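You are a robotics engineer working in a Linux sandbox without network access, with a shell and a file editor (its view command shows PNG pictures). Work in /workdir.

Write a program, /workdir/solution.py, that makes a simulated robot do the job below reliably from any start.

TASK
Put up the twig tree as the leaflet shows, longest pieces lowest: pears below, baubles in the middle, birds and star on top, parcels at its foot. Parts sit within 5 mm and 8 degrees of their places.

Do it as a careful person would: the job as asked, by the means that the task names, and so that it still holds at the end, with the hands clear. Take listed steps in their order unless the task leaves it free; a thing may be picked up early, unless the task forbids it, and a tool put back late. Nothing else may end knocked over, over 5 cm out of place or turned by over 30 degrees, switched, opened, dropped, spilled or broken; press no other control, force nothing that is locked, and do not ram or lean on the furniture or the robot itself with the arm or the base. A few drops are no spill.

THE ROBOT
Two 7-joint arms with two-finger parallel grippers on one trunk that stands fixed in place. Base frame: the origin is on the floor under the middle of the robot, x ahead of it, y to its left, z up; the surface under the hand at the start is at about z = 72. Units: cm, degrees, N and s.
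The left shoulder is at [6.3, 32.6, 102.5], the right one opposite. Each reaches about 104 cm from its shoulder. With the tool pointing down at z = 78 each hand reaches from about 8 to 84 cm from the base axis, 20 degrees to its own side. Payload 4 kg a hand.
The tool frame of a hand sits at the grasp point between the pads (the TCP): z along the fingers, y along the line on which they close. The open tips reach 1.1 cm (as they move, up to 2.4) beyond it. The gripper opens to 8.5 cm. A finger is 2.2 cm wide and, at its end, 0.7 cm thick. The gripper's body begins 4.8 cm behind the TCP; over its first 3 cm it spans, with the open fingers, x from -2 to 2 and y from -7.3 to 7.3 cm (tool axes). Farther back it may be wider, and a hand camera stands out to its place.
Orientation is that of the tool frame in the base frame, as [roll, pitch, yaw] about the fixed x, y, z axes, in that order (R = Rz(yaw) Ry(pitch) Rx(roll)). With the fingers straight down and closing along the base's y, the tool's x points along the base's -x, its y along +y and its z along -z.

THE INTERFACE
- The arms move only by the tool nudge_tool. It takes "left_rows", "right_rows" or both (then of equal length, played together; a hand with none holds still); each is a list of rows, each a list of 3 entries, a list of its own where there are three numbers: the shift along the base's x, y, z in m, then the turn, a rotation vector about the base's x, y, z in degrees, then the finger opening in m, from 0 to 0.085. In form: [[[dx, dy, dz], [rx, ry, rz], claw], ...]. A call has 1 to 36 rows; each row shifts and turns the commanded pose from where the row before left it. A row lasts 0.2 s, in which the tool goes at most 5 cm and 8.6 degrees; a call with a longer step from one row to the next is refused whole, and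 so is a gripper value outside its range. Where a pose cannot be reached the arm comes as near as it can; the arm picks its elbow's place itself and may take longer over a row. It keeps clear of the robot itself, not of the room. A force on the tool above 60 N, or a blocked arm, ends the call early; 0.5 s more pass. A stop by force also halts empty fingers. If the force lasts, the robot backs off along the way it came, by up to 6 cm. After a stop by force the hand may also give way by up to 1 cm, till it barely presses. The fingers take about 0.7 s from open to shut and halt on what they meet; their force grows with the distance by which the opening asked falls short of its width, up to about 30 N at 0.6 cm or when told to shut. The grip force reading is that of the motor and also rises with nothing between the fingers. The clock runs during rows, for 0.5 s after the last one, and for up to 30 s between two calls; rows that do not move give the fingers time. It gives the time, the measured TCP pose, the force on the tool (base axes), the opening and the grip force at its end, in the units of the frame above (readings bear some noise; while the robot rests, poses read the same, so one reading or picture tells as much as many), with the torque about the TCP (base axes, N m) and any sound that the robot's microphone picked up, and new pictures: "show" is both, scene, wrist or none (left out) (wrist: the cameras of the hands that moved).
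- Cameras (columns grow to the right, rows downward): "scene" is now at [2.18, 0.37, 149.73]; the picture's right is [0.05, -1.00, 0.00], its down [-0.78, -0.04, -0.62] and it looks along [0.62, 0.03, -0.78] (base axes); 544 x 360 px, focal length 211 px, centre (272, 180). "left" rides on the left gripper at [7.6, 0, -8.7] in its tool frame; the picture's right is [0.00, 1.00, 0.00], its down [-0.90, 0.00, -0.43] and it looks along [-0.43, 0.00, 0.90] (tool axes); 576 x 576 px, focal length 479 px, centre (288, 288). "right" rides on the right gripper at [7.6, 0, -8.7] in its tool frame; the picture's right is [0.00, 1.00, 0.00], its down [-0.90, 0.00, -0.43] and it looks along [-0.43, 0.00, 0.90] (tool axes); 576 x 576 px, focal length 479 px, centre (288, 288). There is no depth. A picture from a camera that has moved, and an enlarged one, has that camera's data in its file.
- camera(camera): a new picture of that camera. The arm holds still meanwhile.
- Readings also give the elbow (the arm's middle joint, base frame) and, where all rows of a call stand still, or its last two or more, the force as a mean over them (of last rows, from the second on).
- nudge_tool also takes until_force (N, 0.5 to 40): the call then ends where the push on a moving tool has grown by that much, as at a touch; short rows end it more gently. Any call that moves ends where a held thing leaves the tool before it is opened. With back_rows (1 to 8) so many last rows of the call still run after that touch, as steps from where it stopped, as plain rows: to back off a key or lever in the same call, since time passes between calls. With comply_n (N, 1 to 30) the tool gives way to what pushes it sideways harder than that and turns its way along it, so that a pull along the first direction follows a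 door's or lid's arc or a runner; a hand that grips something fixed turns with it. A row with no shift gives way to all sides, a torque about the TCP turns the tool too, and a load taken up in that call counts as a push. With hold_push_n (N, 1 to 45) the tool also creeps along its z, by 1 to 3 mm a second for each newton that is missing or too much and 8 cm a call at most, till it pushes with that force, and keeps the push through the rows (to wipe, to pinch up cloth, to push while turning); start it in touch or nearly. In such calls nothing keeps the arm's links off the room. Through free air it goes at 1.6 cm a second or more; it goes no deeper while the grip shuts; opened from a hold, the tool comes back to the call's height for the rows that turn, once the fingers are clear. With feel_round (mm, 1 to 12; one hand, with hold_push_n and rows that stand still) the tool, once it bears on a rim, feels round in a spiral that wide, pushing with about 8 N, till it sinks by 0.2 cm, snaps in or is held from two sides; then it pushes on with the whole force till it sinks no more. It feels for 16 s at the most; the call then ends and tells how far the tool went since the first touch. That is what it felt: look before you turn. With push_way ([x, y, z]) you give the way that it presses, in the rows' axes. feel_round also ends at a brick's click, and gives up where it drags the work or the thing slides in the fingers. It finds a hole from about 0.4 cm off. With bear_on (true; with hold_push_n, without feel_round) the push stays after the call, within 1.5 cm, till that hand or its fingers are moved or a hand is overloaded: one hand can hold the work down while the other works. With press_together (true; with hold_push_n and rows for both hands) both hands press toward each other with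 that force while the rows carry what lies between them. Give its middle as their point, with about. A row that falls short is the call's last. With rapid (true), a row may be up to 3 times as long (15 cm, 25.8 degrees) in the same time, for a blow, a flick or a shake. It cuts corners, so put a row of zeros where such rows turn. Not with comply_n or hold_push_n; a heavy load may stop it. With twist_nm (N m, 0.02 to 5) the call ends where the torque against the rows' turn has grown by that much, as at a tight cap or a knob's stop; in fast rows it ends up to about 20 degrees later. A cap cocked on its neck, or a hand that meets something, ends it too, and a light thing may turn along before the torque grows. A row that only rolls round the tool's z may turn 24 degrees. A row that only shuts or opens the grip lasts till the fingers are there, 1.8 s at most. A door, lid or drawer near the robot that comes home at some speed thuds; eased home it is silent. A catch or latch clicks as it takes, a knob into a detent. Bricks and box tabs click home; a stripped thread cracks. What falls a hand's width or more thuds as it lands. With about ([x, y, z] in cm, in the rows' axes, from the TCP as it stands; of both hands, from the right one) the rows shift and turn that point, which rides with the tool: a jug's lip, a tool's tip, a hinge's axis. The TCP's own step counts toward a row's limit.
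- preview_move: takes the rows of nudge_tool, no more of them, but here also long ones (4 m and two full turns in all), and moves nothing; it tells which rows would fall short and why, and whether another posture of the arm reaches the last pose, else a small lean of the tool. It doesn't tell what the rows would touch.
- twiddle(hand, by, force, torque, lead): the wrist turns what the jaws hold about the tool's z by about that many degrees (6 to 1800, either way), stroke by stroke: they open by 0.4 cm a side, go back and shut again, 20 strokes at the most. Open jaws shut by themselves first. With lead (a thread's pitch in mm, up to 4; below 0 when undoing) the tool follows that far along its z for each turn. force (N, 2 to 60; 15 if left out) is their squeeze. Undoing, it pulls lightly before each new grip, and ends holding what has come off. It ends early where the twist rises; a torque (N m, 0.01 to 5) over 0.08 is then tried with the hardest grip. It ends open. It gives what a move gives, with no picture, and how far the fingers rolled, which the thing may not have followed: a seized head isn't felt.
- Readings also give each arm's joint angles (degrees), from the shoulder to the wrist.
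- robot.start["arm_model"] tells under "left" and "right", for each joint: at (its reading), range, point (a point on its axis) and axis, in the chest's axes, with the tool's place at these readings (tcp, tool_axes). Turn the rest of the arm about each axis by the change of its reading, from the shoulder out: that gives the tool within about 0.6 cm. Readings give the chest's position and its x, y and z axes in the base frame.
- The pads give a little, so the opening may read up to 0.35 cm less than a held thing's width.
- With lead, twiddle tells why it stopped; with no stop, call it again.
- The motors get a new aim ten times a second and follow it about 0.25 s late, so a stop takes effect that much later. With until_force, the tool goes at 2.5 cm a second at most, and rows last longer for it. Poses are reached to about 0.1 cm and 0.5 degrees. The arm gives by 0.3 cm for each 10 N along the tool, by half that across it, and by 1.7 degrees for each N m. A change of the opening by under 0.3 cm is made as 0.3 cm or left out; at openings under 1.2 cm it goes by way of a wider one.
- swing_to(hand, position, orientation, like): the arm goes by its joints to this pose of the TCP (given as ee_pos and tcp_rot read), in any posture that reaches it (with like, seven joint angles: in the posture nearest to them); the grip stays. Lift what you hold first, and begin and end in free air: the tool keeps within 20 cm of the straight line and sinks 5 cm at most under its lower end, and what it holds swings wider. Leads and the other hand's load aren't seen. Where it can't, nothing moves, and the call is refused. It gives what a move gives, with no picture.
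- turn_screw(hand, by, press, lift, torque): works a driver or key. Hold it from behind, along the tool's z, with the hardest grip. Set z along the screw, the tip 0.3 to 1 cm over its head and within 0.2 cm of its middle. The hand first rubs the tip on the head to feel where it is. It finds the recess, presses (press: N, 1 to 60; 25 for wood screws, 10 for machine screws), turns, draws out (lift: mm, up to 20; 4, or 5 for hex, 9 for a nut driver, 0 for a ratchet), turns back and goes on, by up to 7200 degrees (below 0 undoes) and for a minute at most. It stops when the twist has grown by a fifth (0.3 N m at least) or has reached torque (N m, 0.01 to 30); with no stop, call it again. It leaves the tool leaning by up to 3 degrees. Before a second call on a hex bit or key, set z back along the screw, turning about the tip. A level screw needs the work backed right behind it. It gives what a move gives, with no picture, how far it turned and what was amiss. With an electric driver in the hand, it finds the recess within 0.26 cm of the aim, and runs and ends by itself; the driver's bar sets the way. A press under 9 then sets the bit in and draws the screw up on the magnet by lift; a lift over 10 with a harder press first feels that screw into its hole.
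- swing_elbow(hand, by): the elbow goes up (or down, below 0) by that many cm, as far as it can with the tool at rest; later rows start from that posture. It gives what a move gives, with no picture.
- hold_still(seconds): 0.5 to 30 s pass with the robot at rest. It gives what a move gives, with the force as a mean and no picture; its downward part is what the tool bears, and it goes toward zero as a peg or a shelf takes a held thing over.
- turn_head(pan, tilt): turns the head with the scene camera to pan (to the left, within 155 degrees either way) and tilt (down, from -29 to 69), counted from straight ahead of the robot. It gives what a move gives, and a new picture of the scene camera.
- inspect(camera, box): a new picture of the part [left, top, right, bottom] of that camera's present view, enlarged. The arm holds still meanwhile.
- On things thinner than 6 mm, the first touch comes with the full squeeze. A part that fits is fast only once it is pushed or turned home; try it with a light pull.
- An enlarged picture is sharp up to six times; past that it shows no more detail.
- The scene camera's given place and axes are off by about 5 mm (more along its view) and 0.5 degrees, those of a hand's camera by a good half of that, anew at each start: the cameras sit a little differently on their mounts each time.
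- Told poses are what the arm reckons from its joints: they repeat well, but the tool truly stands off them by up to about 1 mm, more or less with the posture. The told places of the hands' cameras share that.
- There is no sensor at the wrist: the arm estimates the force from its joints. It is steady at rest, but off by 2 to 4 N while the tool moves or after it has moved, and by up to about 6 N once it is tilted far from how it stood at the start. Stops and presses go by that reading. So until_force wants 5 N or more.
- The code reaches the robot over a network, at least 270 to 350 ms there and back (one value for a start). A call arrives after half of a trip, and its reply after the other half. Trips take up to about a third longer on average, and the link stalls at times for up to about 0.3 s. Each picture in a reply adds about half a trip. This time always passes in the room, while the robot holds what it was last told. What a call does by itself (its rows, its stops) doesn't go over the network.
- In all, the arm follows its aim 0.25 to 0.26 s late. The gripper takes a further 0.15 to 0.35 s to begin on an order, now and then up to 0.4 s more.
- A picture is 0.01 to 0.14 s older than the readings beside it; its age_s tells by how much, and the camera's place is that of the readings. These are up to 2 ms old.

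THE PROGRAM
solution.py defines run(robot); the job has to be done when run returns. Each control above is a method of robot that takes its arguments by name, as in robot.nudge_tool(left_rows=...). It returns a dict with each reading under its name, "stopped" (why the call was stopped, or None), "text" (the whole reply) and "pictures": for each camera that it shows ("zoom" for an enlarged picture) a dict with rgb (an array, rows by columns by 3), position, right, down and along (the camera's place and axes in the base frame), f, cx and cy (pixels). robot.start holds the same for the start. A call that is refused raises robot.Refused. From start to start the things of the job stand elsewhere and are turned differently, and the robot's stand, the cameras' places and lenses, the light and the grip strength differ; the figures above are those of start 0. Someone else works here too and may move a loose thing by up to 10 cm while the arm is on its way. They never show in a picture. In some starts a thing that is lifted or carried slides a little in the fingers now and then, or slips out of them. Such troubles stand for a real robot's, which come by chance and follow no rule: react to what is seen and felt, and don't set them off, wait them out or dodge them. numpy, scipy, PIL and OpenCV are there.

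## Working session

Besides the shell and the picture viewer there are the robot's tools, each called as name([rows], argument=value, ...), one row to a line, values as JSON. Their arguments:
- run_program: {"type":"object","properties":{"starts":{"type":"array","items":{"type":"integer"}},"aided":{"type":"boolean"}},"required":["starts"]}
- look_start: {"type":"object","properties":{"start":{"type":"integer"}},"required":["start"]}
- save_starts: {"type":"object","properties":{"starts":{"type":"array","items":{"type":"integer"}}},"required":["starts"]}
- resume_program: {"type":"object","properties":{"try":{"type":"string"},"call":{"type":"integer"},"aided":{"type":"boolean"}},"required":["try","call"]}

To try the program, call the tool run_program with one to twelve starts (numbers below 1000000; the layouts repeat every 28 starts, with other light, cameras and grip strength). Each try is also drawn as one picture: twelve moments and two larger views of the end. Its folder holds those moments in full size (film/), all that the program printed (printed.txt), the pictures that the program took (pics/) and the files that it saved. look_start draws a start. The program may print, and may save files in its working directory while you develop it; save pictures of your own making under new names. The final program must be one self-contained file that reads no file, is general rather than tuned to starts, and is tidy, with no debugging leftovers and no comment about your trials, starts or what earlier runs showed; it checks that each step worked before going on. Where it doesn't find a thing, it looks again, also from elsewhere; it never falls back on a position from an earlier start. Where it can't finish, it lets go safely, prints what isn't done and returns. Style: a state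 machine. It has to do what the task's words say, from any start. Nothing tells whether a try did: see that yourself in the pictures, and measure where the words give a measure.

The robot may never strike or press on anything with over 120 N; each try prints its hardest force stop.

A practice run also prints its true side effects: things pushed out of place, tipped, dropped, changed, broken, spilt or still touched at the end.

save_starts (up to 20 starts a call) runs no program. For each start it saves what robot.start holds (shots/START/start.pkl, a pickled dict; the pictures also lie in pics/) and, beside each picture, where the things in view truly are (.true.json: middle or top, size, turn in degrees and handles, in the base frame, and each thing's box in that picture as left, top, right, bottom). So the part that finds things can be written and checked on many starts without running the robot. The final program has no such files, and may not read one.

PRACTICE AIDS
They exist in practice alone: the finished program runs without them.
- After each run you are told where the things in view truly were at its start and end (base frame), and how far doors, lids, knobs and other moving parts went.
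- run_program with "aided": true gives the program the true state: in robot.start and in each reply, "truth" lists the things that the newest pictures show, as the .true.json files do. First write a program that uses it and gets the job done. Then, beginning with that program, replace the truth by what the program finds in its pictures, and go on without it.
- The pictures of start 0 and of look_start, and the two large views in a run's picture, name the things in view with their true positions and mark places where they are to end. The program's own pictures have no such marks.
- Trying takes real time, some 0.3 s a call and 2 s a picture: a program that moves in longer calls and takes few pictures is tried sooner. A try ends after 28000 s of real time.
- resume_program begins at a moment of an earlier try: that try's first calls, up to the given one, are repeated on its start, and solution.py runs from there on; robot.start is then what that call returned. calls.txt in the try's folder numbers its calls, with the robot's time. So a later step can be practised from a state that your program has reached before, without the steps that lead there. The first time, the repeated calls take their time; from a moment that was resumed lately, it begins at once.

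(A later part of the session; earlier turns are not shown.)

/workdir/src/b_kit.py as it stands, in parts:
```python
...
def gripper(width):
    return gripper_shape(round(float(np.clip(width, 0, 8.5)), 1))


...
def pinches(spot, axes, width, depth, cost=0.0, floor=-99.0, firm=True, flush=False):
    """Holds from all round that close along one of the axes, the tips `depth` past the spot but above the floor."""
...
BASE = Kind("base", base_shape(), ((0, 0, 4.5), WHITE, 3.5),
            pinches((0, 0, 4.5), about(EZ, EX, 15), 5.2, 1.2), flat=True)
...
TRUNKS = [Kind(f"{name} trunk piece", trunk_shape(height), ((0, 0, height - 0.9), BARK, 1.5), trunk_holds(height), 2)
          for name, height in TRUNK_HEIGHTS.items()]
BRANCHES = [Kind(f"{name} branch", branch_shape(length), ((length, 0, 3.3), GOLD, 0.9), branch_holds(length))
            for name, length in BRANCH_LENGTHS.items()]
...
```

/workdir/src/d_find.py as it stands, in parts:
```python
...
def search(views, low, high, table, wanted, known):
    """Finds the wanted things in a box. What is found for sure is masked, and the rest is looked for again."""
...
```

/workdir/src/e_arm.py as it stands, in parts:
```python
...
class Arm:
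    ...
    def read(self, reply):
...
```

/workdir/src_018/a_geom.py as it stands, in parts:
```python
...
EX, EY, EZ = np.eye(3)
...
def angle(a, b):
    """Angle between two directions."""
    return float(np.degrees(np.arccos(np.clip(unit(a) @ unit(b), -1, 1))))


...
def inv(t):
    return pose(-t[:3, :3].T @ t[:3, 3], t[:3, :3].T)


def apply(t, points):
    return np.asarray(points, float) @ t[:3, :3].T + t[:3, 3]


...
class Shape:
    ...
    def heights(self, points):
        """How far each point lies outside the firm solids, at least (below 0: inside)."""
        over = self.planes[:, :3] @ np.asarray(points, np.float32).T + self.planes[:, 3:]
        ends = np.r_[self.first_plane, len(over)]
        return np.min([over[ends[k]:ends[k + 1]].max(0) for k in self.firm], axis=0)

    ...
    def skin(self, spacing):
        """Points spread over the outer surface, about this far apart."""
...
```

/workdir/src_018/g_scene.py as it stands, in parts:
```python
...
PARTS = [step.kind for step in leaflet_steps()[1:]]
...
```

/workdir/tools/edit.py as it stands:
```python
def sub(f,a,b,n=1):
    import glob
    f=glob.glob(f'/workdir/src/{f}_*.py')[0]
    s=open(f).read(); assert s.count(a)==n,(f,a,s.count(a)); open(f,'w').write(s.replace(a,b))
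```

```bash
cd /workdir; cat exp/v3.py; python3 exp/v3.py 025_start109 249 259 270 276 280 287 291 298; grep -n "def trunk" -A42 src/b_kit.py
```

```text
exec(open('/workdir/tools/load.py').read())
d=sys.argv[1]; calls=[int(a) for a in sys.argv[2:]]
Rs=records(d); R={r[1]:r[2] for r in Rs if r[0]=='view'}
K={k.name:k for k in set(PARTS+RACKS+[BASE,LEAFLET])}
ims=[];lab=[]
for c in calls:
    rec=[r[2] for r in Rs if r[0]=='locate' and r[1]==c][0]
    items=[(K[b[0]].shape,o[0]) for b,o in zip(rec['bodies'],rec['out'])]
    for n in rec['outcams']:
        v=mkview(R[n]); v.pose=rec['outcams'][n]
        ims.append(draw(v,items,480)); lab.append(f'{n} call {c}')
sheet(ims,min(len(ims),3 if len(ims)!=4 else 2),labels=lab)
43:def trunk_shape(height):
44-    end = np.array([2.0 * EX + 0.96 * bearing(a) for a in range(-90, 91, 30)])
45-    top = np.vstack([end, -end]) + height * EZ
46-    foot, creases = peg(0.5, 1.6)
47-    solids = [(np.vstack([top, top - 1.8 * EZ]), BARK), (lathe([(0.92, 0), (0.92, height - 1.8)], 12), BARK), foot]
48-    sockets = rim(square(0.52, height)) + rim(square(0.32, height, 2.0)) + rim(square(0.32, height, -2.0))
49-    return Shape(solids, rim(top) + sockets + creases)
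50-
51-
52-def twig_bends(length):
53-    return np.array([[0, 0, 0.8], [0.39 * length, 0, 1.0], [0.8 * length, 0, 1.72], [length, 0, 2.7]])
54-
55-
56-def branch_shape(length):
57-    bends = twig_bends(length)
58-    foot, creases = peg(0.3, 1.8)
59-    solids = [(box((-0.7, -0.65, 0), (0.7, 0.65, 1.5), 0.2), BARK), foot,
60-              (lathe([(0.41, 2.6), (0.71, 3.3)], 16, length), GOLD),
61-              (lathe([(0.25, 3.3), (0.25, 4.15), (0.09, 4.4)], 10, length), GOLD)]
62-    solids += [(rod(a, b, 0.35, 0.35, 10), BARK) for a, b in zip(bends, bends[1:])]
63-    for fork, berry in ((bends[1], bends[1] + [1.3, 1.4, 0.5]), (bends[2], bends[2] + [1.27, -1.4, 0.5])):
64-        solids += [(rod(fork, berry, 0.16, 0.16, 6), BARK), (ball(berry, 0.26, 24), WHITE)]
65-    return Shape(solids, rim(ring(0.71, 3.3, 16, length)) + creases, frail=range(7, 11))
66-
67-
68-def star_shape():
69-    foot, creases = peg(0.5, 1.6)
70-    solids = [foot, (lathe([(0.9, 0), (0.63, 0.5)], 16), GOLD),
71-              (lathe([(0.63, 0.5), (0.59, 2), (0.32, 4.2)], 16), GOLD)]
72-    for ray in range(0, 360, 72):
73-        corners = [(0, 0, 0.6), (ray - 36, 1.0, 0.5), (ray + 36, 1.0, 0.5), (ray, 2.2, 0.15)]
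74-        solids.append(([5.2 * EZ + r * turn(EY * a) @ EZ + s * t * EY for a, r, t in corners for s in (-1, 1)], GOLD))
75-    return Shape(solids, creases)
76-
77-
78-def hollow_foot(radius):
79-    return rim(ring(radius, 0), -EZ) + rim(ring(0.5, 0), -EZ) + rim(ring(0.3, 0.25, 12), -EZ)
80-
81-
82-def pear_shape():
83-    return Shape([(lathe([(0.8, 0), (1.24, 0.4), (1.39, 1.0), (1.24, 1.6), (0.69, 2.5)]), GOLD),
84-                  (lathe([(0.69, 2.5), (0.55, 3.0), (0.3, 3.3)], 16), GOLD),
85-                  (lathe([(0.1, 3.3), (0.1, 3.8)], 6), BARK)], hollow_foot(0.8))
--
237:def trunk_holds(height):
238-    return pinches((0, 0, height - 0.8), [EY], 1.92, 0.8, flush=True) + stem_holds(np.arange(0.6, height - 2.5), 1.84)
239-
240-
241-def star_holds():
242-    return pinches((0, 0, 4.4), [EY], 1.2, 2.0) + pinches((0, 0, 5.88), [EX], 4.18, 0.9, 1.0) + stem_holds([1.5], 1.2)
243-
244-
245-def branch_holds(length):
246-    bends = twig_bends(length)
247-    holds = pinches((0, 0, 0.85), [EY], 1.3, 0.6, floor=0.28, flush=True)
248-    holds += pinches((0, 0, -1.1), [EX, EY], 0.6, 0.6, 0.7, firm=False)
249-    for a, b, cost in zip(bends, bends[1:], (1.5, 0.5, 1.0)):
250-        holds += pinches((a + b) / 2, about(b - a, EY, 15), 0.7, 0.65, cost, firm=False)
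251-    return holds + pinches((length, 0, 3.3), about(EZ, EY, 30), 1.42, 0.5, 3.0, firm=False)
252-
253-
254-def ornament_holds(height, width, skews=(0,)):
255-    return sum((pinches((0, 0, height), [bearing(90 + skew, lean)], width, 0.7, abs(skew) / 20 + abs(lean) / 5)
256-                for skew in skews for lean in (0, -10, 10)), [])
257-
258-
259-def bird_holds():
260-    """By its flanks; and for one that lies on its side, from breast to back below the tail, or by the tail."""
261-    lengthwise = pinches((0, 0, 0.7), [bearing(skew) for skew in (0, -20, 20)], 2.1, 0.7, 2.5)
262-    lengthwise = [hold._replace(tool=shifted(hold.tool, -low * EZ)) for hold in lengthwise for low in (0.4, 0.7)]
263-    by_the_tail = pinches((-1.75, 0, 2.08), [bearing(0, 56)], 0.25, 0.5, 2.5, firm=False)
264-    by_the_tail = [hold._replace(tool=shifted(hold.tool, 0.6 * bearing(180, 34))) for hold in by_the_tail]
265-    return ornament_holds(1.0, 2.1, (0, -25, 25)) + lengthwise + by_the_tail
266-
267-
268-class Kind:
269-    """A sort of thing. `anchor` is (point, paint, width) of a lump to find it by; `folds` is how often it
270-    repeats in a turn about z (0: it is round); a `flat` one always stands on the table."""
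271-
272-    def __init__(self, name, shape, anchor, holds=(), folds=1, flat=False):
273-        self.name, self.shape, self.folds, self.flat, self._holds = name, shape, folds, flat, holds
274-        self.anchor = (np.array(anchor[0], float),) + anchor[1:]
275-        self.twins = np.array([yawed(360 * k / (folds or 12)) for k in range(folds or 12)])
276-        probes, paints = [], []
277-        for points, paint in ((shape.solids[k], shape.paints[k]) for k in shape.firm if shape.paints[k] != PLAIN):
278-            skin = Shape([(points, paint)]).skin(0.4)
279-            spread = farthest(skin, int(np.clip(4 * np.linalg.norm(np.ptp(points, axis=0)), 2, 40)))
```

View /workdir/view/a.png

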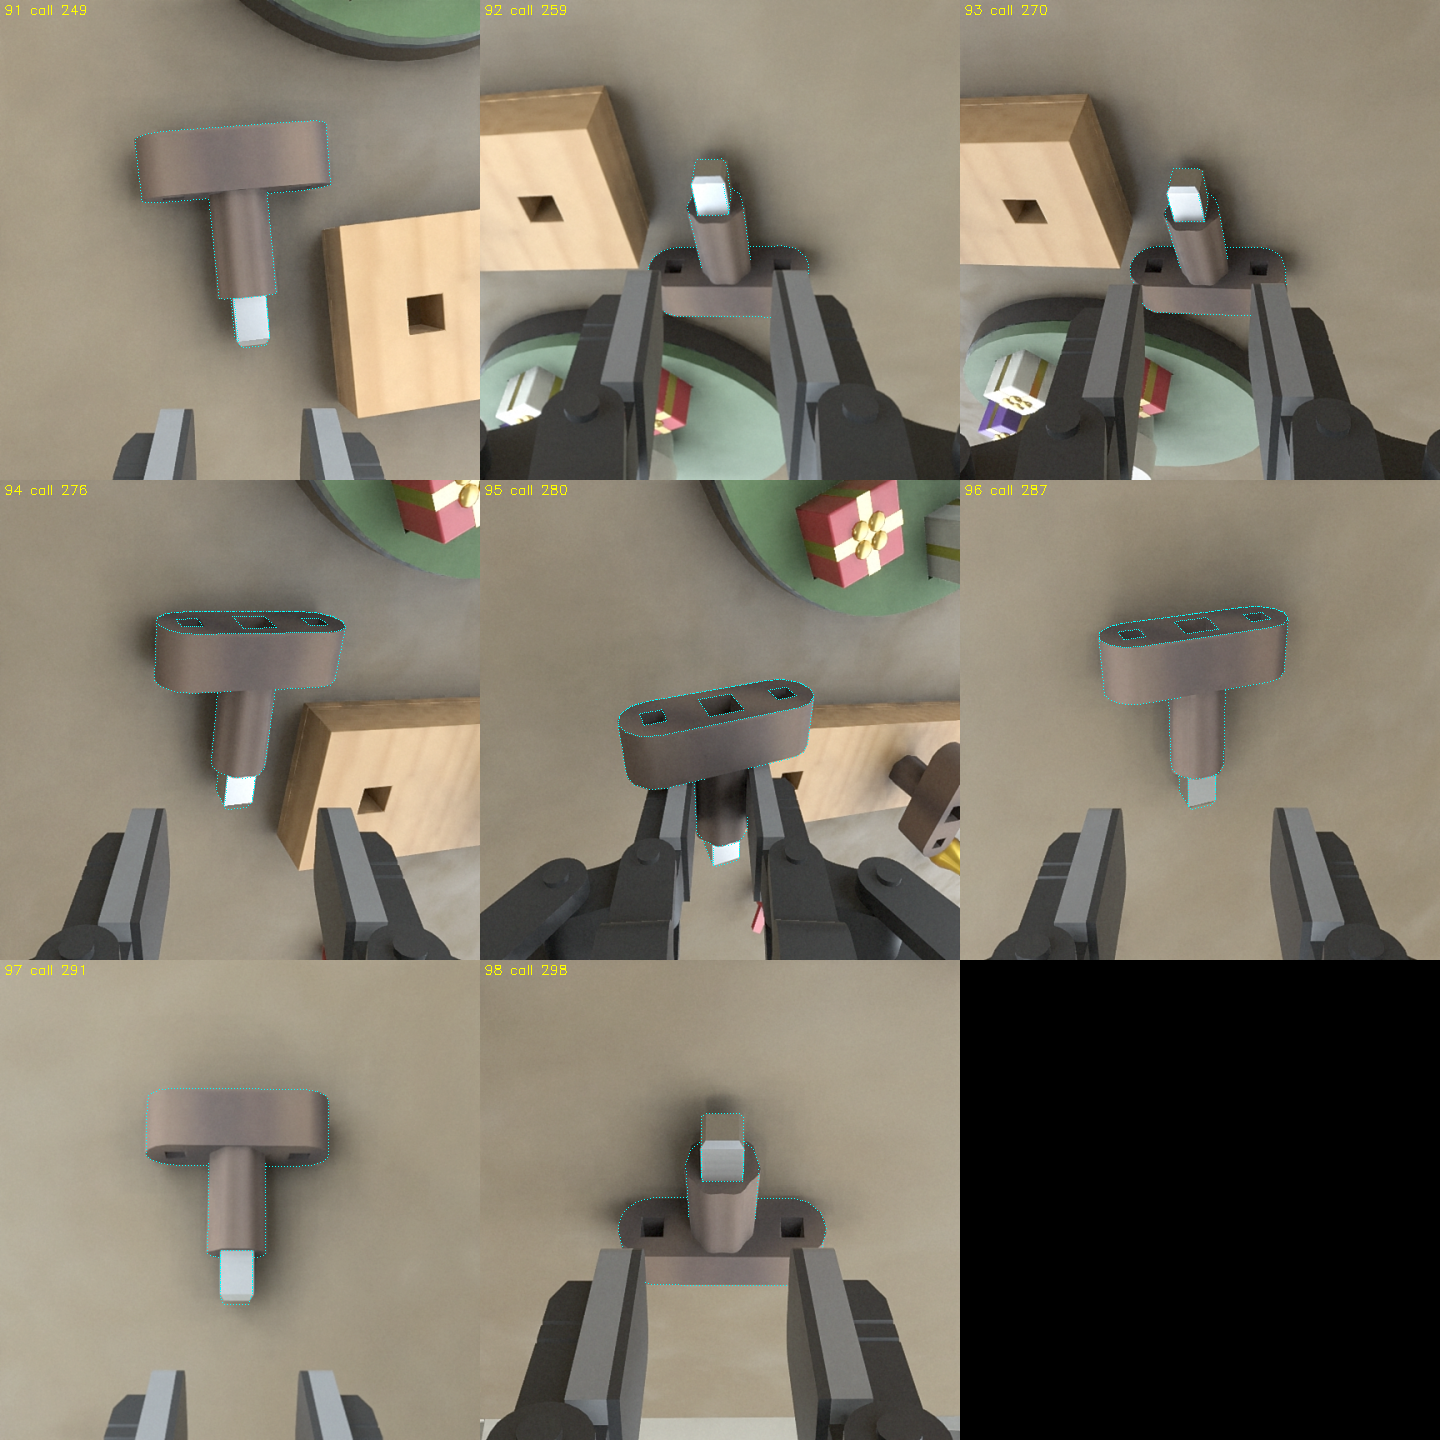

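```bash
cd /workdir; sed -n 1,42p src/b_kit.py; sed -n 128,236p src/b_kit.py; sed -n 279,330p src/b_kit.py
```

```text
# ---------------------------------------------------------------------------
# The shapes of the kit and of the gripper. A part's origin is the face it is seated on, z is up.
# ---------------------------------------------------------------------------

TABLE, RACK_TOP = 72.0, 74.2
PLAIN, BARK, GOLD, WHITE, RED, BLUE, PURPLE, GREEN, WOOD, BLACK, STEEL, UNSEEN = range(12)
RECESSES = [(-4.8, -3.0), (0.0, -5.6), (4.8, -3.0)]


def peg(half, length):
    """A square peg with a chamfered end: its solid and its marks."""
    corners = square(half, 0.25 - length)
    solid = np.vstack([square(half, 0), corners, square(half - 0.11, -length)])
    return (solid, STEEL), [(c * [1, 1, 0], c, unit(c * [1, 1, 0])) for c in corners]


def base_shape():
    solids = [(lathe([(8.2, 0), (8.2, 1.4)], 48), PLAIN), (lathe([(8.1, 1.4), (8.1, 2.0)], 48), GREEN),
              (lathe([(2.1, 2.0), (2.4, 3.8)], 32), WHITE), (lathe([(2.6, 3.8), (2.6, 5.2)], 32), WHITE)]
    marks = rim(ring(8.1, 2.0, 48)) + rim(ring(2.6, 5.2, 32)) + rim(square(0.52, 5.2))
    for x, y in RECESSES:
        solids.append((box((x - 1.2, y - 1.2, 1.4), (x + 1.2, y + 1.2, 1.9)), BLACK))
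        marks += rim(square(1.27, 2.0, x, y))
    return Shape(solids, marks, blind=(4, 5, 6))


def rack_shape(half_length, half_width):
    top = np.array([[-1, -1, 1], [1, -1, 1], [1, 1, 1], [-1, 1, 1]]) * [half_length, half_width, RACK_TOP - TABLE]
    return Shape([(np.vstack([top, top * [1, 1, 0]]), WOOD)], rim(top))


def leaflet_shape():
    """The leaflet on its stand, its printed side toward -x, with the green plates of its lowest pictures."""
    face = np.array([[0, -21, 0.2], [0, 21, 0.2], [9, 21, 26.5], [9, -21, 26.5]])
    lean = turn(EY * 18.9)
    patches = (-15, 4.9, 1.9, 2.0), (-5, 2.4, 1.6, 0.5), (5, 2.0, 1.1, 0.4), (15, 2.0, 1.1, 0.4)
    plates = [(box((0, y - wide, up - high), (0.1, y + wide, up + high)) @ lean.T, GREEN)
              for y, up, wide, high in patches]
    stand = np.vstack([face, face * [-1, 1, 1] + 18.2 * EX])
    return Shape([(stand, PLAIN)] + plates, rim(face, -lean @ EX), blind=range(1, 5))


    """The empty fingers as their own camera sees them, at this reading of their opening."""
    width = reading + 0.03
    backing = [(0.69, y, z) for y, z in ((0.5, 3.75), (1.35, 3.75), (1.35, 1.13), (1.15, 0.64), (0.5, 0.64))]
    knuckle = [(1.9, y, z) for y in (-0.1, 3.2) for z in (3.3, 6.0)]
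    return Shape(pads(width) + finger_pair(width, backing) + finger_pair(width, knuckle), blind=(4, 5))


@functools.cache
def gripper_shape(width):
    """The whole hand, a little ample behind the fingers."""
    backing = [(0.75, 0.6, 0.6), (0.75, 1.25, 0.6), (0.75, 1.45, 1.1), (1.45, 0.1, 3.75), (1.45, 3.3, 4.4),
               (1.45, 0.1, 5.0)]
    inward, outward, back = 0.6 - width / 2, 6.6 - 0.42 * width, finger_tip(width) + 9.3
    links = [(2.1, 0, 3.6), (2.1, 3.4, 4.4), (2.1, inward, back), (2.1, outward, back), (2.1, outward, back - 3.3)]
    palm = [(x, s * y, z) for x in (-2.1, 2.1) for s in (-1, 1) for y, z in ((2.3, -4.6), (4.4, -8), (4.4, -10.2))]
    body = [palm, lathe([(4.2, -9.9), (4.2, -20)], 10), box((3, -1.7, -13), (10.3, 1.7, -8.72)),
            box((3, -5, -16.6), (8, 5, -13.2)), box((-5.6, -1.7, -12.3), (-2.5, 1.7, -7.6))]
    return Shape(pads(width) + finger_pair(width, backing) + finger_pair(width, links) + [(b, BLACK) for b in body])


def gripper(width):
    return gripper_shape(round(float(np.clip(width, 0, 8.5)), 1))


# ---------------------------------------------------------------------------
# The kinds of things, how each may be held, and the steps of the leaflet.
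# ---------------------------------------------------------------------------

class Hold(NamedTuple):
    """The tool's pose in a thing's frame, the `spot` of the thing that lies between the pads, its width there,
    and the opening with which the fingers come and go. By a `firm` hold a part can be seated.
    A `flush` one is on flat faces, which the pads square up."""

    tool: np.ndarray
    spot: tuple
    width: float
    gape: float
    cost: float
    firm: bool
    flush: bool

    def seen_from(self, change):
        """The same hold in another frame."""
        return self._replace(tool=change @ self.tool, spot=tuple(apply(change, self.spot)))

    def found_at(self, tool):
        """The hold once the tool is known to be here on the thing. The spot moves along to the middle of the pads."""
        middle, across = apply(tool, (0, 0, finger_tip(self.width) - 0.6)), tool[:3, 1]
        return self._replace(tool=tool, spot=tuple(middle + (self.spot - middle) @ across * across))

    def varied(self, rng):
        """A hold a little off this one. The closing pads will turn and push the thing into line."""
        tilt = pose(self.spot, turn(rng.normal(0, 7, 3))) @ pose(np.negative(self.spot))
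        return self._replace(tool=tilt @ self.tool @ pose(rng.normal(0, (0.35, 0.15, 0.15))), firm=False, flush=False)

    def squared(self):
        """The tool's pose as the pads enforce it: the spot midway between them, and flat faces flat on them."""
        rot = self.tool[:3, :3]
        if self.flush:
            rot = turn(swing_between(rot[:, 1], np.round(rot[:, 1]))) @ rot
        return pose(self.spot - rot @ (apply(inv(self.tool), self.spot) * [1, 0, 1]), rot)


def lifted_clear(tools, width, gape, floor):
    """These tool poses, each slid along its pads till the hand stays above a floor."""
    points = np.unique(np.vstack([gripper(width).points, gripper(gape).points]), axis=0)
    ups = tools[..., 2, :3]
    lack = floor - tools[..., 2, 3] - (ups @ points.T - 0.7 * (points[:, 2] < -0.5)).min(-1)
    slide = ups * [1, 0, 1] * (np.maximum(lack, 0) / np.maximum(1 - ups[..., 1] ** 2, 1e-3))[..., None]
    tools = tools.copy()
    tools[..., :3, 3] += (tools[..., :3, :3] @ slide[..., None])[..., 0]
    return tools


def cover(tools, spots, width):
    """How far inside the pads' outline these spots lie."""
    local = ((spots - tools[..., :3, 3])[..., None, :] @ tools[..., :3, :3])[..., 0, :]
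    beyond = np.stack([np.abs(local[..., 0]) - 0.6, local[..., 2] + 0.5 - finger_tip(width)], -1)
    return 0.5 - np.linalg.norm(np.maximum(beyond, 0), axis=-1) - np.minimum(beyond.max(-1), 0)


def pinches(spot, axes, width, depth, cost=0.0, floor=-99.0, firm=True, flush=False):
    """Holds from all round that close along one of the axes, the tips `depth` past the spot but above the floor."""
    ways = [(axis, np.cross(axis, EZ if abs(axis[2]) < 0.9 else EY)) for axis in axes]
    tools = np.array([pose(spot, frame(turn(axis * swing) @ way, axis * flip))
                      for axis, way in ways for swing in range(0, 360, 15) for flip in (1, -1)])
    tools = tools @ pose((0, 0, depth - finger_tip(width)))
    return [Hold(tool, tuple(spot), width, width + play, cost + extra, firm, flush)
            for play, extra in ((1.4, 0), (0.7, 1.2))
            for tool in lifted_clear(tools, width, width + play, floor) if cover(tool, spot, width) > 0.15]


def about(axis, start, step):
    """Closing axes that lie `step` degrees apart round an axis."""
    return [turn(unit(axis) * roll) @ start for roll in range(0, 180, step)]


def parcel_holds():
    by_the_sides = pinches((0, 0, 1.7), [EY], 2.4, 0.8, floor=0.9, flush=True)
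    return by_the_sides + pinches((0, 0, 1.2), [EY, EZ], 2.4, 0.6, 2.0, firm=False)


def stem_holds(heights, width):
    """Holds on the round stem of a trunk piece or of the star, and on its peg."""
    holds = [pinches((0, 0, z), about(EZ, EX, 30), width, 0.65, 2.0, floor=0.25) for z in heights]
    holds += [pinches((0, 0, heights[-1]), about(EZ, EX, 30), width, 0.65, 2.0, firm=False)]
    return sum(holds, []) + pinches((0, 0, -1.1), [EX, EY], 1.0, 0.6, 0.8, firm=False)


            spread = farthest(skin, int(np.clip(4 * np.linalg.norm(np.ptp(points, axis=0)), 2, 40)))
            probes += list(spread + 0.2 * unit((points.mean(0) - spread) / np.ptp(points, axis=0) ** 2))
            paints += [paint] * len(spread)
        self.probes, self.probe_paints = np.array(probes, np.float32), np.array(paints)

    def holds(self):
        """The holds in which the hand touches the thing with its pads alone."""
        return [hold for hold in self._holds
                if gripper(hold.width + 0.2).heights(apply(inv(hold.tool), self.shape.skin(0.4))).min() > 0.02]

    def firm_holds(self):
        return [hold for hold in self.holds if hold.firm]

    def rests(self):
        """Turns in which it lies steadily on the table, on the sides that let it lie lowest."""
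        points, solids = self.shape.points, self.shape.solids
        middle = np.average([solid.mean(0) for solid in solids], 0, [ConvexHull(solid).volume for solid in solids])
        faces, downs = ConvexHull(points - middle).equations, [-EZ]
        for *down, height in faces[np.argsort(-faces[:, 3])]:
            steady = (faces[:, :3] @ down * -height + faces[:, 3]).max() < 1e-3
            if steady and (self.twins[:, :3, :3] @ down @ np.transpose(downs)).max() < 0.77:
                downs.append(down)
        return [pose(rot=turn(swing_between(down, -EZ))) for down in downs[1:5]]

    def apart(self, a, b):
        """How far two poses of this kind differ, in cm at the worst point."""
        probes = self.probes[::4]
        return min(np.linalg.norm(apply(a @ twin, probes) - apply(b, probes), axis=1).max() for twin in self.twins)

    def like(self, place, model):
        """Of the poses that look the same as this one, that which is turned most like the model."""
        if not self.folds:
            return pose(place[:3, 3], frame(place[:3, 2], model[:3, 1]))
        return min(place @ self.twins, key=lambda twin: gap(twin, model)[1])


TRUNK_HEIGHTS = {"long": 6.4, "medium": 5.0, "short": 3.6}
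BRANCH_LENGTHS = {"long": 7.9, "medium": 6.0, "short": 4.1}
BASE = Kind("base", base_shape(), ((0, 0, 4.5), WHITE, 3.5),
            pinches((0, 0, 4.5), about(EZ, EX, 15), 5.2, 1.2), flat=True)
RACKS = [Kind("trunk holder", rack_shape(13.5, 3), ((0, 0, 1.8), WOOD, 4), folds=2, flat=True),
         Kind("branch rack", rack_shape(11.5, 4), ((0, 0, 1.8), WOOD, 4), folds=2, flat=True)]
LEAFLET = Kind("leaflet", leaflet_shape(), ((1.6, -15, 4.6), GREEN, 2.5), flat=True)
PARCELS = [Kind(f"{name} parcel", parcel_shape(paint), ((0, 0, 1.2), paint, 2), parcel_holds(), 4)
           for name, paint in (("red", RED), ("white", WHITE), ("purple", PURPLE))]
TRUNKS = [Kind(f"{name} trunk piece", trunk_shape(height), ((0, 0, height - 0.9), BARK, 1.5), trunk_holds(height), 2)
          for name, height in TRUNK_HEIGHTS.items()]
BRANCHES = [Kind(f"{name} branch", branch_shape(length), ((length, 0, 3.3), GOLD, 0.9), branch_holds(length))
            for name, length in BRANCH_LENGTHS.items()]
```

```bash
cd /workdir; python3 - <<'E'
import glob,re,collections
S=collections.defaultdict(lambda:[0,[]])
for f in sorted(glob.glob('runs/02[1235]*/out.txt')):
    for l in open(f):
        m=re.search(r'\] grip (left|right) (.*?) ([\d.]+) ([\d.]+) \[',l)
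        if m:
            k=m[2].split()[-1] if 'piece' not in m[2] else 'trunk'; w=round(float(m[3]),2); g=float(m[4])
            S[k,w][0]+=1
            if not max(w-.5,.2)<g<w+.5: S[k,w][1].append(g)
for k in sorted(S): print(k,S[k])
E
```

```text
('base', 5.2) [35, [0.0]]
('bauble', 2.6) [86, [0.0, 0.0]]
('bird', 2.1) [85, [0.0]]
('branch', 0.6) [31, [0.0, 1.27, 1.28, 1.4, 1.4, 1.4]]
('branch', 0.7) [170, [0.0, 0.0]]
('branch', 1.3) [261, []]
('branch', 1.42) [9, []]
('parcel', 2.4) [126, [0.0, 0.0, 0.0]]
('pear', 2.76) [85, []]
('star', 1.0) [3, []]
('star', 1.2) [31, []]
('star', 4.18) [15, []]
('trunk', 1.0) [8, [1.89, 1.84, 1.8, 1.8]]
('trunk', 1.84) [5, []]
('trunk', 1.92) [129, []]
```

```bash
cd /workdir; cat > exp/p1.py <<'E'
exec(open('/workdir/tools/common.py').read())
for k in [TRUNKS[1],BRANCHES[0],BRANCHES[2]]+[x for x in set(PARTS) if x.name in('star','bird','pear','bauble')]:
    S=collections.defaultdict(list); sk=k.shape.skin(0.2)
    for h in k.holds:
        S[h.width,h.firm].append(gripper(h.width+0.5).heights(apply(inv(h.tool),sk)).min())
    for key,v in S.items(): print(k.name,key,len(v),np.histogram(v,[-1,0,0.05,0.1,0.15,0.2,1])[0])
E
python3 exp/p1.py
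```

```text
medium trunk piece (1.92, True) 96 [ 0  0  0  0  0 96]
medium trunk piece (1.84, True) 8 [0 4 0 0 4 0]
medium trunk piece (1.84, False) 332 [  0   0   0   0  12 320]
medium trunk piece (1.0, False) 72 [ 0 12  4 16  0 40]
long branch (1.3, True) 30 [ 0  0  0  0  0 30]
long branch (0.6, False) 72 [ 0  0  8 24  0 40]
long branch (0.7, False) 692 [ 36  24  40  28  40 524]
long branch (1.42, False) 296 [  4   0   8  28  32 224]
short branch (1.3, True) 32 [ 0  0  0  0  6 26]
short branch (0.6, False) 72 [ 0  0  8 24  0 40]
short branch (0.7, False) 444 [ 16  16  84 164  84  80]
short branch (1.42, False) 420 [  4  12  24  20  56 304]
bird (2.1, True) 1128 [  0   0  28  36 576 488]
bird (0.25, False) 68 [ 0  0  0  0  8 60]
pear (2.76, True) 288 [  0   0   0   0   0 288]
star (1.2, True) 136 [ 0  0 16 12 12 96]
star (4.18, True) 84 [ 0  0  0  0  0 84]
star (1.2, False) 252 [  0  12  36 152  32  20]
star (1.0, False) 76 [ 0 20  0 16  0 40]
bauble (2.6, True) 288 [  0   0   0   0   0 288]
```

```bash
cd /workdir; python3 - <<'E'
exec(open('tools/edit.py').read())
sub('b','pinches((0, 0, -1.1), [EX, EY], 1.0, 0.6, 0.8, firm=False)','pinches((0, 0, -1.27), [EX, EY], 1.0, 0.65, 0.8, firm=False)')
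sub('b','pinches((0, 0, -1.1), [EX, EY], 0.6, 0.6, 0.7, firm=False)','pinches((0, 0, -1.3), [EX, EY], 0.6, 0.65, 0.7, firm=False)')
E
python3 exp/p1.py | grep -E "\((1.0|0.6),"; cat > exp/p2.py <<'E'
exec(open('/workdir/tools/common.py').read())
for k,w in [(TRUNKS[1],1.0),(BRANCHES[2],0.6)]:
    sk=k.shape.skin(0.15)
    print(sorted({(round(angle(h.tool[:3,2],EZ)),round(float(gripper(h.width+0.5).heights(apply(inv(h.tool),sk)).min()),2)) for h in k.holds if h.width==w}))
E
python3 exp/p2.py; grep -h -B6 -E "grip .* branch 0.6 1\.[2-4]" runs/02[1235]*/out.txt | grep "pick " | cut -c1-150
```

```text
medium trunk piece (1.0, False) 108 [ 0  0  4  0 48 56]
long branch (0.6, False) 116 [ 0  0 12  0 32 72]
short branch (0.6, False) 120 [ 0  0 16  0 32 72]
star (1.0, False) 120 [ 0 12  4  0 48 56]
[(0, 0.25), (15, 0.25), (30, 0.25), (45, 0.25), (60, 0.17), (60, 0.18), (75, 0.17), (90, 0.17), (105, 0.04)]
[(0, 0.25), (15, 0.25), (30, 0.25), (45, 0.25), (60, 0.2), (60, 0.21), (75, 0.2), (90, 0.2), (105, 0.05), (105, 0.06)]
[183 392s r593 c65] pick long branch [50.52 38.82 73.58] 5.2 left 0.6 2.0 [ 0.09  0.28 -0.96]
[375 834s r1277 c140] pick short branch [48.28 25.93 73.59] 5.2 left 0.6 2.0 [ 0.21 -0.02 -0.98]
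[343 769s r833 c74] pick short branch [60.51 22.37 73.33] 5.7 left 0.6 2.0 [ 0.24  0.   -0.97]
[380 859s r959 c83] pick short branch [60.49 22.29 73.35] 6.9 right 0.6 2.0 [ 0.21  0.03 -0.98]
[108 255s r335 c51] pick medium branch [76.95 17.6  72.74] 2.7 left 0.6 2.0 [ 0.38  0.29 -0.88]
```

```bash
cd /workdir; python3 - <<'E'
exec(open('tools/edit.py').read())
sub('b','''        """The holds in which the hand touches the thing with its pads alone."""
        return [hold for hold in self._holds
                if gripper(hold.width + 0.2).heights(apply(inv(hold.tool), self.shape.skin(0.4))).min() > 0.02]
''','''        """The holds in which the hand touches the thing with its pads alone; dearer where it only just does."""
        def room(hold, play):
            return gripper(hold.width + play).heights(apply(inv(hold.tool), self.shape.skin(0.4))).min()

        return [hold._replace(cost=hold.cost + 1.5 * (room(hold, 0.5) < 0.09))
                for hold in self._holds if room(hold, 0.2) > 0.02]
''')
E
cat > exp/p2.py <<'E'
exec(open('/workdir/tools/common.py').read())
t=time.process_time()
for k in dict.fromkeys(PARTS+[BASE]):
    S=collections.defaultdict(lambda:[0,0])
    base={(h.tool.tobytes(),h.gape):h.cost for h in k._holds}
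    for h in k.holds: S[h.width,h.firm][int(h.cost>base[h.tool.tobytes(),h.gape])]+=1
    print(k.name,dict(S))
print(time.process_time()-t)
E
python3 exp/p2.py
```

```text
red parcel {(2.4, True): [32, 0], (2.4, False): [96, 0]}
white parcel {(2.4, True): [32, 0], (2.4, False): [96, 0]}
purple parcel {(2.4, True): [32, 0], (2.4, False): [96, 0]}
long trunk piece {(1.92, True): [84, 0], (1.84, True): [46, 0], (1.84, False): [208, 32], (1.0, False): [108, 4]}
long branch {(1.3, True): [30, 0], (0.6, False): [108, 8], (0.7, False): [636, 56], (1.42, False): [292, 4]}
medium trunk piece {(1.92, True): [96, 0], (1.84, True): [8, 0], (1.84, False): [332, 0], (1.0, False): [104, 4]}
medium branch {(1.3, True): [26, 0], (0.6, False): [108, 8], (0.7, False): [552, 12], (1.42, False): [332, 20]}
short trunk piece {(1.92, True): [96, 0], (1.84, True): [24, 0], (1.84, False): [308, 4], (1.0, False): [108, 8]}
short branch {(1.3, True): [32, 0], (0.6, False): [112, 8], (0.7, False): [408, 36], (1.42, False): [412, 8]}
star {(1.2, True): [128, 8], (4.18, True): [84, 0], (1.2, False): [224, 28], (1.0, False): [108, 12]}
pear {(2.76, True): [288, 0]}
bauble {(2.6, True): [288, 0]}
bird {(2.1, True): [1120, 8], (0.25, False): [68, 0]}
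base {(5.2, True): [624, 0]}
5.5560336239999994
```

save_starts(starts=[200,201,202,203,204,205,206,207,208,209,210,211,212,213,214,215,216,217,218,219])

```text
shots/200: start.pkl, pics/000_scene.true.json, pics/000_right.true.json, pics/000_left.true.json
shots/201: start.pkl, pics/000_scene.true.json, pics/000_right.true.json, pics/000_left.true.json
shots/202: start.pkl, pics/000_scene.true.json, pics/000_right.true.json, pics/000_left.true.json
shots/203: start.pkl, pics/000_scene.true.json, pics/000_right.true.json, pics/000_left.true.json
shots/204: start.pkl, pics/000_scene.true.json, pics/000_right.true.json, pics/000_left.true.json
shots/205: start.pkl, pics/000_scene.true.json, pics/000_right.true.json, pics/000_left.true.json
shots/206: start.pkl, pics/000_scene.true.json, pics/000_right.true.json, pics/000_left.true.json
shots/207: start.pkl, pics/000_scene.true.json, pics/000_right.true.json, pics/000_left.true.json
shots/208: start.pkl, pics/000_scene.true.json, pics/000_right.true.json, pics/000_left.true.json
shots/209: start.pkl, pics/000_scene.true.json, pics/000_right.true.json, pics/000_left.true.json
shots/210: start.pkl, pics/000_scene.true.json, pics/000_right.true.json, pics/000_left.true.json
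shots/211: start.pkl, pics/000_scene.true.json, pics/000_right.true.json, pics/000_left.true.json
shots/212: start.pkl, pics/000_scene.true.json, pics/000_right.true.json, pics/000_left.true.json
shots/213: start.pkl, pics/000_scene.true.json, pics/000_right.true.json, pics/000_left.true.json
shots/214: start.pkl, pics/000_scene.true.json, pics/000_right.true.json, pics/000_left.true.json
shots/215: start.pkl, pics/000_scene.true.json, pics/000_right.true.json, pics/000_left.true.json
shots/216: start.pkl, pics/000_scene.true.json, pics/000_right.true.json, pics/000_left.true.json
shots/217: start.pkl, pics/000_scene.true.json, pics/000_right.true.json, pics/000_left.true.json
shots/218: start.pkl, pics/000_scene.true.json, pics/000_right.true.json, pics/000_left.true.json
shots/219: start.pkl, pics/000_scene.true.json, pics/000_right.true.json, pics/000_left.true.json
```

```bash
cd /workdir; ls shots | sort -n | tr '\n' ' '; df -h /workdir | tail -1; du -sh runs
```

```text
0 1 2 3 4 5 6 7 8 9 10 11 12 13 14 15 16 17 18 19 20 21 22 23 24 25 26 27 200 201 202 203 204 205 206 207 208 209 210 211 212 213 214 215 216 217 218 219 /dev/vda        252G   17G   65G  21% /
15G	runs
```

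save_starts(starts=[220,221,222,223,224,225,226,227,228,229,230,231,232,233,234,235,236,237,238,239])

```text
shots/220: start.pkl, pics/000_scene.true.json, pics/000_right.true.json, pics/000_left.true.json
shots/221: start.pkl, pics/000_scene.true.json, pics/000_right.true.json, pics/000_left.true.json
shots/222: start.pkl, pics/000_scene.true.json, pics/000_right.true.json, pics/000_left.true.json
shots/223: start.pkl, pics/000_scene.true.json, pics/000_right.true.json, pics/000_left.true.json
shots/224: start.pkl, pics/000_scene.true.json, pics/000_right.true.json, pics/000_left.true.json
shots/225: start.pkl, pics/000_scene.true.json, pics/000_right.true.json, pics/000_left.true.json
shots/226: start.pkl, pics/000_scene.true.json, pics/000_right.true.json, pics/000_left.true.json
shots/227: start.pkl, pics/000_scene.true.json, pics/000_right.true.json, pics/000_left.true.json
shots/228: start.pkl, pics/000_scene.true.json, pics/000_right.true.json, pics/000_left.true.json
shots/229: start.pkl, pics/000_scene.true.json, pics/000_right.true.json, pics/000_left.true.json
shots/230: start.pkl, pics/000_scene.true.json, pics/000_right.true.json, pics/000_left.true.json
shots/231: start.pkl, pics/000_scene.true.json, pics/000_right.true.json, pics/000_left.true.json
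shots/232: start.pkl, pics/000_scene.true.json, pics/000_right.true.json, pics/000_left.true.json
shots/233: start.pkl, pics/000_scene.true.json, pics/000_right.true.json, pics/000_left.true.json
shots/234: start.pkl, pics/000_scene.true.json, pics/000_right.true.json, pics/000_left.true.json
shots/235: start.pkl, pics/000_scene.true.json, pics/000_right.true.json, pics/000_left.true.json
shots/236: start.pkl, pics/000_scene.true.json, pics/000_right.true.json, pics/000_left.true.json
shots/237: start.pkl, pics/000_scene.true.json, pics/000_right.true.json, pics/000_left.true.json
shots/238: start.pkl, pics/000_scene.true.json, pics/000_right.true.json, pics/000_left.true.json
shots/239: start.pkl, pics/000_scene.true.json, pics/000_right.true.json, pics/000_left.true.json
```

save_starts(starts=[240,241,242,243,244,245,246,247,248,249,250,251,252,253,254,255,256,257,258,259])

```text
shots/240: start.pkl, pics/000_scene.true.json, pics/000_right.true.json, pics/000_left.true.json
shots/241: start.pkl, pics/000_scene.true.json, pics/000_right.true.json, pics/000_left.true.json
shots/242: start.pkl, pics/000_scene.true.json, pics/000_right.true.json, pics/000_left.true.json
shots/243: start.pkl, pics/000_scene.true.json, pics/000_right.true.json, pics/000_left.true.json
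shots/244: start.pkl, pics/000_scene.true.json, pics/000_right.true.json, pics/000_left.true.json
shots/245: start.pkl, pics/000_scene.true.json, pics/000_right.true.json, pics/000_left.true.json
shots/246: start.pkl, pics/000_scene.true.json, pics/000_right.true.json, pics/000_left.true.json
shots/247: start.pkl, pics/000_scene.true.json, pics/000_right.true.json, pics/000_left.true.json
shots/248: start.pkl, pics/000_scene.true.json, pics/000_right.true.json, pics/000_left.true.json
shots/249: start.pkl, pics/000_scene.true.json, pics/000_right.true.json, pics/000_left.true.json
shots/250: start.pkl, pics/000_scene.true.json, pics/000_right.true.json, pics/000_left.true.json
shots/251: start.pkl, pics/000_scene.true.json, pics/000_right.true.json, pics/000_left.true.json
shots/252: start.pkl, pics/000_scene.true.json, pics/000_right.true.json, pics/000_left.true.json
shots/253: start.pkl, pics/000_scene.true.json, pics/000_right.true.json, pics/000_left.true.json
shots/254: start.pkl, pics/000_scene.true.json, pics/000_right.true.json, pics/000_left.true.json
shots/255: start.pkl, pics/000_scene.true.json, pics/000_right.true.json, pics/000_left.true.json
shots/256: start.pkl, pics/000_scene.true.json, pics/000_right.true.json, pics/000_left.true.json
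shots/257: start.pkl, pics/000_scene.true.json, pics/000_right.true.json, pics/000_left.true.json
shots/258: start.pkl, pics/000_scene.true.json, pics/000_right.true.json, pics/000_left.true.json
shots/259: start.pkl, pics/000_scene.true.json, pics/000_right.true.json, pics/000_left.true.json
```

save_starts(starts=[260,261,262,263,264,265,266,267,268,269,270,271,272,273,274,275,276,277,278,279])

```text
shots/260: start.pkl, pics/000_scene.true.json, pics/000_right.true.json, pics/000_left.true.json
shots/261: start.pkl, pics/000_scene.true.json, pics/000_right.true.json, pics/000_left.true.json
shots/262: start.pkl, pics/000_scene.true.json, pics/000_right.true.json, pics/000_left.true.json
shots/263: start.pkl, pics/000_scene.true.json, pics/000_right.true.json, pics/000_left.true.json
shots/264: start.pkl, pics/000_scene.true.json, pics/000_right.true.json, pics/000_left.true.json
shots/265: start.pkl, pics/000_scene.true.json, pics/000_right.true.json, pics/000_left.true.json
shots/266: start.pkl, pics/000_scene.true.json, pics/000_right.true.json, pics/000_left.true.json
shots/267: start.pkl, pics/000_scene.true.json, pics/000_right.true.json, pics/000_left.true.json
shots/268: start.pkl, pics/000_scene.true.json, pics/000_right.true.json, pics/000_left.true.json
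shots/269: start.pkl, pics/000_scene.true.json, pics/000_right.true.json, pics/000_left.true.json
shots/270: start.pkl, pics/000_scene.true.json, pics/000_right.true.json, pics/000_left.true.json
shots/271: start.pkl, pics/000_scene.true.json, pics/000_right.true.json, pics/000_left.true.json
shots/272: start.pkl, pics/000_scene.true.json, pics/000_right.true.json, pics/000_left.true.json
shots/273: start.pkl, pics/000_scene.true.json, pics/000_right.true.json, pics/000_left.true.json
shots/274: start.pkl, pics/000_scene.true.json, pics/000_right.true.json, pics/000_left.true.json
shots/275: start.pkl, pics/000_scene.true.json, pics/000_right.true.json, pics/000_left.true.json
shots/276: start.pkl, pics/000_scene.true.json, pics/000_right.true.json, pics/000_left.true.json
shots/277: start.pkl, pics/000_scene.true.json, pics/000_right.true.json, pics/000_left.true.json
shots/278: start.pkl, pics/000_scene.true.json, pics/000_right.true.json, pics/000_left.true.json
shots/279: start.pkl, pics/000_scene.true.json, pics/000_right.true.json, pics/000_left.true.json
```

save_starts(starts=[280,281,282,283,284,285,286,287,288,289,290,291,292,293,294,295,296,297,298,299])

```text
shots/280: start.pkl, pics/000_scene.true.json, pics/000_right.true.json, pics/000_left.true.json
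shots/281: start.pkl, pics/000_scene.true.json, pics/000_right.true.json, pics/000_left.true.json
shots/282: start.pkl, pics/000_scene.true.json, pics/000_right.true.json, pics/000_left.true.json
shots/283: start.pkl, pics/000_scene.true.json, pics/000_right.true.json, pics/000_left.true.json
shots/284: start.pkl, pics/000_scene.true.json, pics/000_right.true.json, pics/000_left.true.json
shots/285: start.pkl, pics/000_scene.true.json, pics/000_right.true.json, pics/000_left.true.json
shots/286: start.pkl, pics/000_scene.true.json, pics/000_right.true.json, pics/000_left.true.json
shots/287: start.pkl, pics/000_scene.true.json, pics/000_right.true.json, pics/000_left.true.json
shots/288: start.pkl, pics/000_scene.true.json, pics/000_right.true.json, pics/000_left.true.json
shots/289: start.pkl, pics/000_scene.true.json, pics/000_right.true.json, pics/000_left.true.json
shots/290: start.pkl, pics/000_scene.true.json, pics/000_right.true.json, pics/000_left.true.json
shots/291: start.pkl, pics/000_scene.true.json, pics/000_right.true.json, pics/000_left.true.json
shots/292: start.pkl, pics/000_scene.true.json, pics/000_right.true.json, pics/000_left.true.json
shots/293: start.pkl, pics/000_scene.true.json, pics/000_right.true.json, pics/000_left.true.json
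shots/294: start.pkl, pics/000_scene.true.json, pics/000_right.true.json, pics/000_left.true.json
shots/295: start.pkl, pics/000_scene.true.json, pics/000_right.true.json, pics/000_left.true.json
shots/296: start.pkl, pics/000_scene.true.json, pics/000_right.true.json, pics/000_left.true.json
shots/297: start.pkl, pics/000_scene.true.json, pics/000_right.true.json, pics/000_left.true.json
shots/298: start.pkl, pics/000_scene.true.json, pics/000_right.true.json, pics/000_left.true.json
shots/299: start.pkl, pics/000_scene.true.json, pics/000_right.true.json, pics/000_left.true.json
```

save_starts(starts=[300,301,302,303,304,305,306,307,308,309,310,311,312,313,314,315,316,317,318,319])

```text
shots/300: start.pkl, pics/000_scene.true.json, pics/000_right.true.json, pics/000_left.true.json
shots/301: start.pkl, pics/000_scene.true.json, pics/000_right.true.json, pics/000_left.true.json
shots/302: start.pkl, pics/000_scene.true.json, pics/000_right.true.json, pics/000_left.true.json
shots/303: start.pkl, pics/000_scene.true.json, pics/000_right.true.json, pics/000_left.true.json
shots/304: start.pkl, pics/000_scene.true.json, pics/000_right.true.json, pics/000_left.true.json
shots/305: start.pkl, pics/000_scene.true.json, pics/000_right.true.json, pics/000_left.true.json
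shots/306: start.pkl, pics/000_scene.true.json, pics/000_right.true.json, pics/000_left.true.json
shots/307: start.pkl, pics/000_scene.true.json, pics/000_right.true.json, pics/000_left.true.json
shots/308: start.pkl, pics/000_scene.true.json, pics/000_right.true.json, pics/000_left.true.json
shots/309: start.pkl, pics/000_scene.true.json, pics/000_right.true.json, pics/000_left.true.json
shots/310: start.pkl, pics/000_scene.true.json, pics/000_right.true.json, pics/000_left.true.json
shots/311: start.pkl, pics/000_scene.true.json, pics/000_right.true.json, pics/000_left.true.json
shots/312: start.pkl, pics/000_scene.true.json, pics/000_right.true.json, pics/000_left.true.json
shots/313: start.pkl, pics/000_scene.true.json, pics/000_right.true.json, pics/000_left.true.json
shots/314: start.pkl, pics/000_scene.true.json, pics/000_right.true.json, pics/000_left.true.json
shots/315: start.pkl, pics/000_scene.true.json, pics/000_right.true.json, pics/000_left.true.json
shots/316: start.pkl, pics/000_scene.true.json, pics/000_right.true.json, pics/000_left.true.json
shots/317: start.pkl, pics/000_scene.true.json, pics/000_right.true.json, pics/000_left.true.json
shots/318: start.pkl, pics/000_scene.true.json, pics/000_right.true.json, pics/000_left.true.json
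shots/319: start.pkl, pics/000_scene.true.json, pics/000_right.true.json, pics/000_left.true.json
```

save_starts(starts=[320,321,322,323,324,325,326,327,328,329,330,331,332,333,334,335,336,337,338,339])

```text
shots/320: start.pkl, pics/000_scene.true.json, pics/000_right.true.json, pics/000_left.true.json
shots/321: start.pkl, pics/000_scene.true.json, pics/000_right.true.json, pics/000_left.true.json
shots/322: start.pkl, pics/000_scene.true.json, pics/000_right.true.json, pics/000_left.true.json
shots/323: start.pkl, pics/000_scene.true.json, pics/000_right.true.json, pics/000_left.true.json
shots/324: start.pkl, pics/000_scene.true.json, pics/000_right.true.json, pics/000_left.true.json
shots/325: start.pkl, pics/000_scene.true.json, pics/000_right.true.json, pics/000_left.true.json
shots/326: start.pkl, pics/000_scene.true.json, pics/000_right.true.json, pics/000_left.true.json
shots/327: start.pkl, pics/000_scene.true.json, pics/000_right.true.json, pics/000_left.true.json
shots/328: start.pkl, pics/000_scene.true.json, pics/000_right.true.json, pics/000_left.true.json
shots/329: start.pkl, pics/000_scene.true.json, pics/000_right.true.json, pics/000_left.true.json
shots/330: start.pkl, pics/000_scene.true.json, pics/000_right.true.json, pics/000_left.true.json
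shots/331: start.pkl, pics/000_scene.true.json, pics/000_right.true.json, pics/000_left.true.json
shots/332: start.pkl, pics/000_scene.true.json, pics/000_right.true.json, pics/000_left.true.json
shots/333: start.pkl, pics/000_scene.true.json, pics/000_right.true.json, pics/000_left.true.json
shots/334: start.pkl, pics/000_scene.true.json, pics/000_right.true.json, pics/000_left.true.json
shots/335: start.pkl, pics/000_scene.true.json, pics/000_right.true.json, pics/000_left.true.json
shots/336: start.pkl, pics/000_scene.true.json, pics/000_right.true.json, pics/000_left.true.json
shots/337: start.pkl, pics/000_scene.true.json, pics/000_right.true.json, pics/000_left.true.json
shots/338: start.pkl, pics/000_scene.true.json, pics/000_right.true.json, pics/000_left.true.json
shots/339: start.pkl, pics/000_scene.true.json, pics/000_right.true.json, pics/000_left.true.json
```

save_starts(starts=[340,341,342,343,344,345,346,347,348,349,350,351,352,353,354,355,356,357,358,359])

```text
shots/340: start.pkl, pics/000_scene.true.json, pics/000_right.true.json, pics/000_left.true.json
shots/341: start.pkl, pics/000_scene.true.json, pics/000_right.true.json, pics/000_left.true.json
shots/342: start.pkl, pics/000_scene.true.json, pics/000_right.true.json, pics/000_left.true.json
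shots/343: start.pkl, pics/000_scene.true.json, pics/000_right.true.json, pics/000_left.true.json
shots/344: start.pkl, pics/000_scene.true.json, pics/000_right.true.json, pics/000_left.true.json
shots/345: start.pkl, pics/000_scene.true.json, pics/000_right.true.json, pics/000_left.true.json
shots/346: start.pkl, pics/000_scene.true.json, pics/000_right.true.json, pics/000_left.true.json
shots/347: start.pkl, pics/000_scene.true.json, pics/000_right.true.json, pics/000_left.true.json
shots/348: start.pkl, pics/000_scene.true.json, pics/000_right.true.json, pics/000_left.true.json
shots/349: start.pkl, pics/000_scene.true.json, pics/000_right.true.json, pics/000_left.true.json
shots/350: start.pkl, pics/000_scene.true.json, pics/000_right.true.json, pics/000_left.true.json
shots/351: start.pkl, pics/000_scene.true.json, pics/000_right.true.json, pics/000_left.true.json
shots/352: start.pkl, pics/000_scene.true.json, pics/000_right.true.json, pics/000_left.true.json
shots/353: start.pkl, pics/000_scene.true.json, pics/000_right.true.json, pics/000_left.true.json
shots/354: start.pkl, pics/000_scene.true.json, pics/000_right.true.json, pics/000_left.true.json
shots/355: start.pkl, pics/000_scene.true.json, pics/000_right.true.json, pics/000_left.true.json
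shots/356: start.pkl, pics/000_scene.true.json, pics/000_right.true.json, pics/000_left.true.json
shots/357: start.pkl, pics/000_scene.true.json, pics/000_right.true.json, pics/000_left.true.json
shots/358: start.pkl, pics/000_scene.true.json, pics/000_right.true.json, pics/000_left.true.json
shots/359: start.pkl, pics/000_scene.true.json, pics/000_right.true.json, pics/000_left.true.json
```

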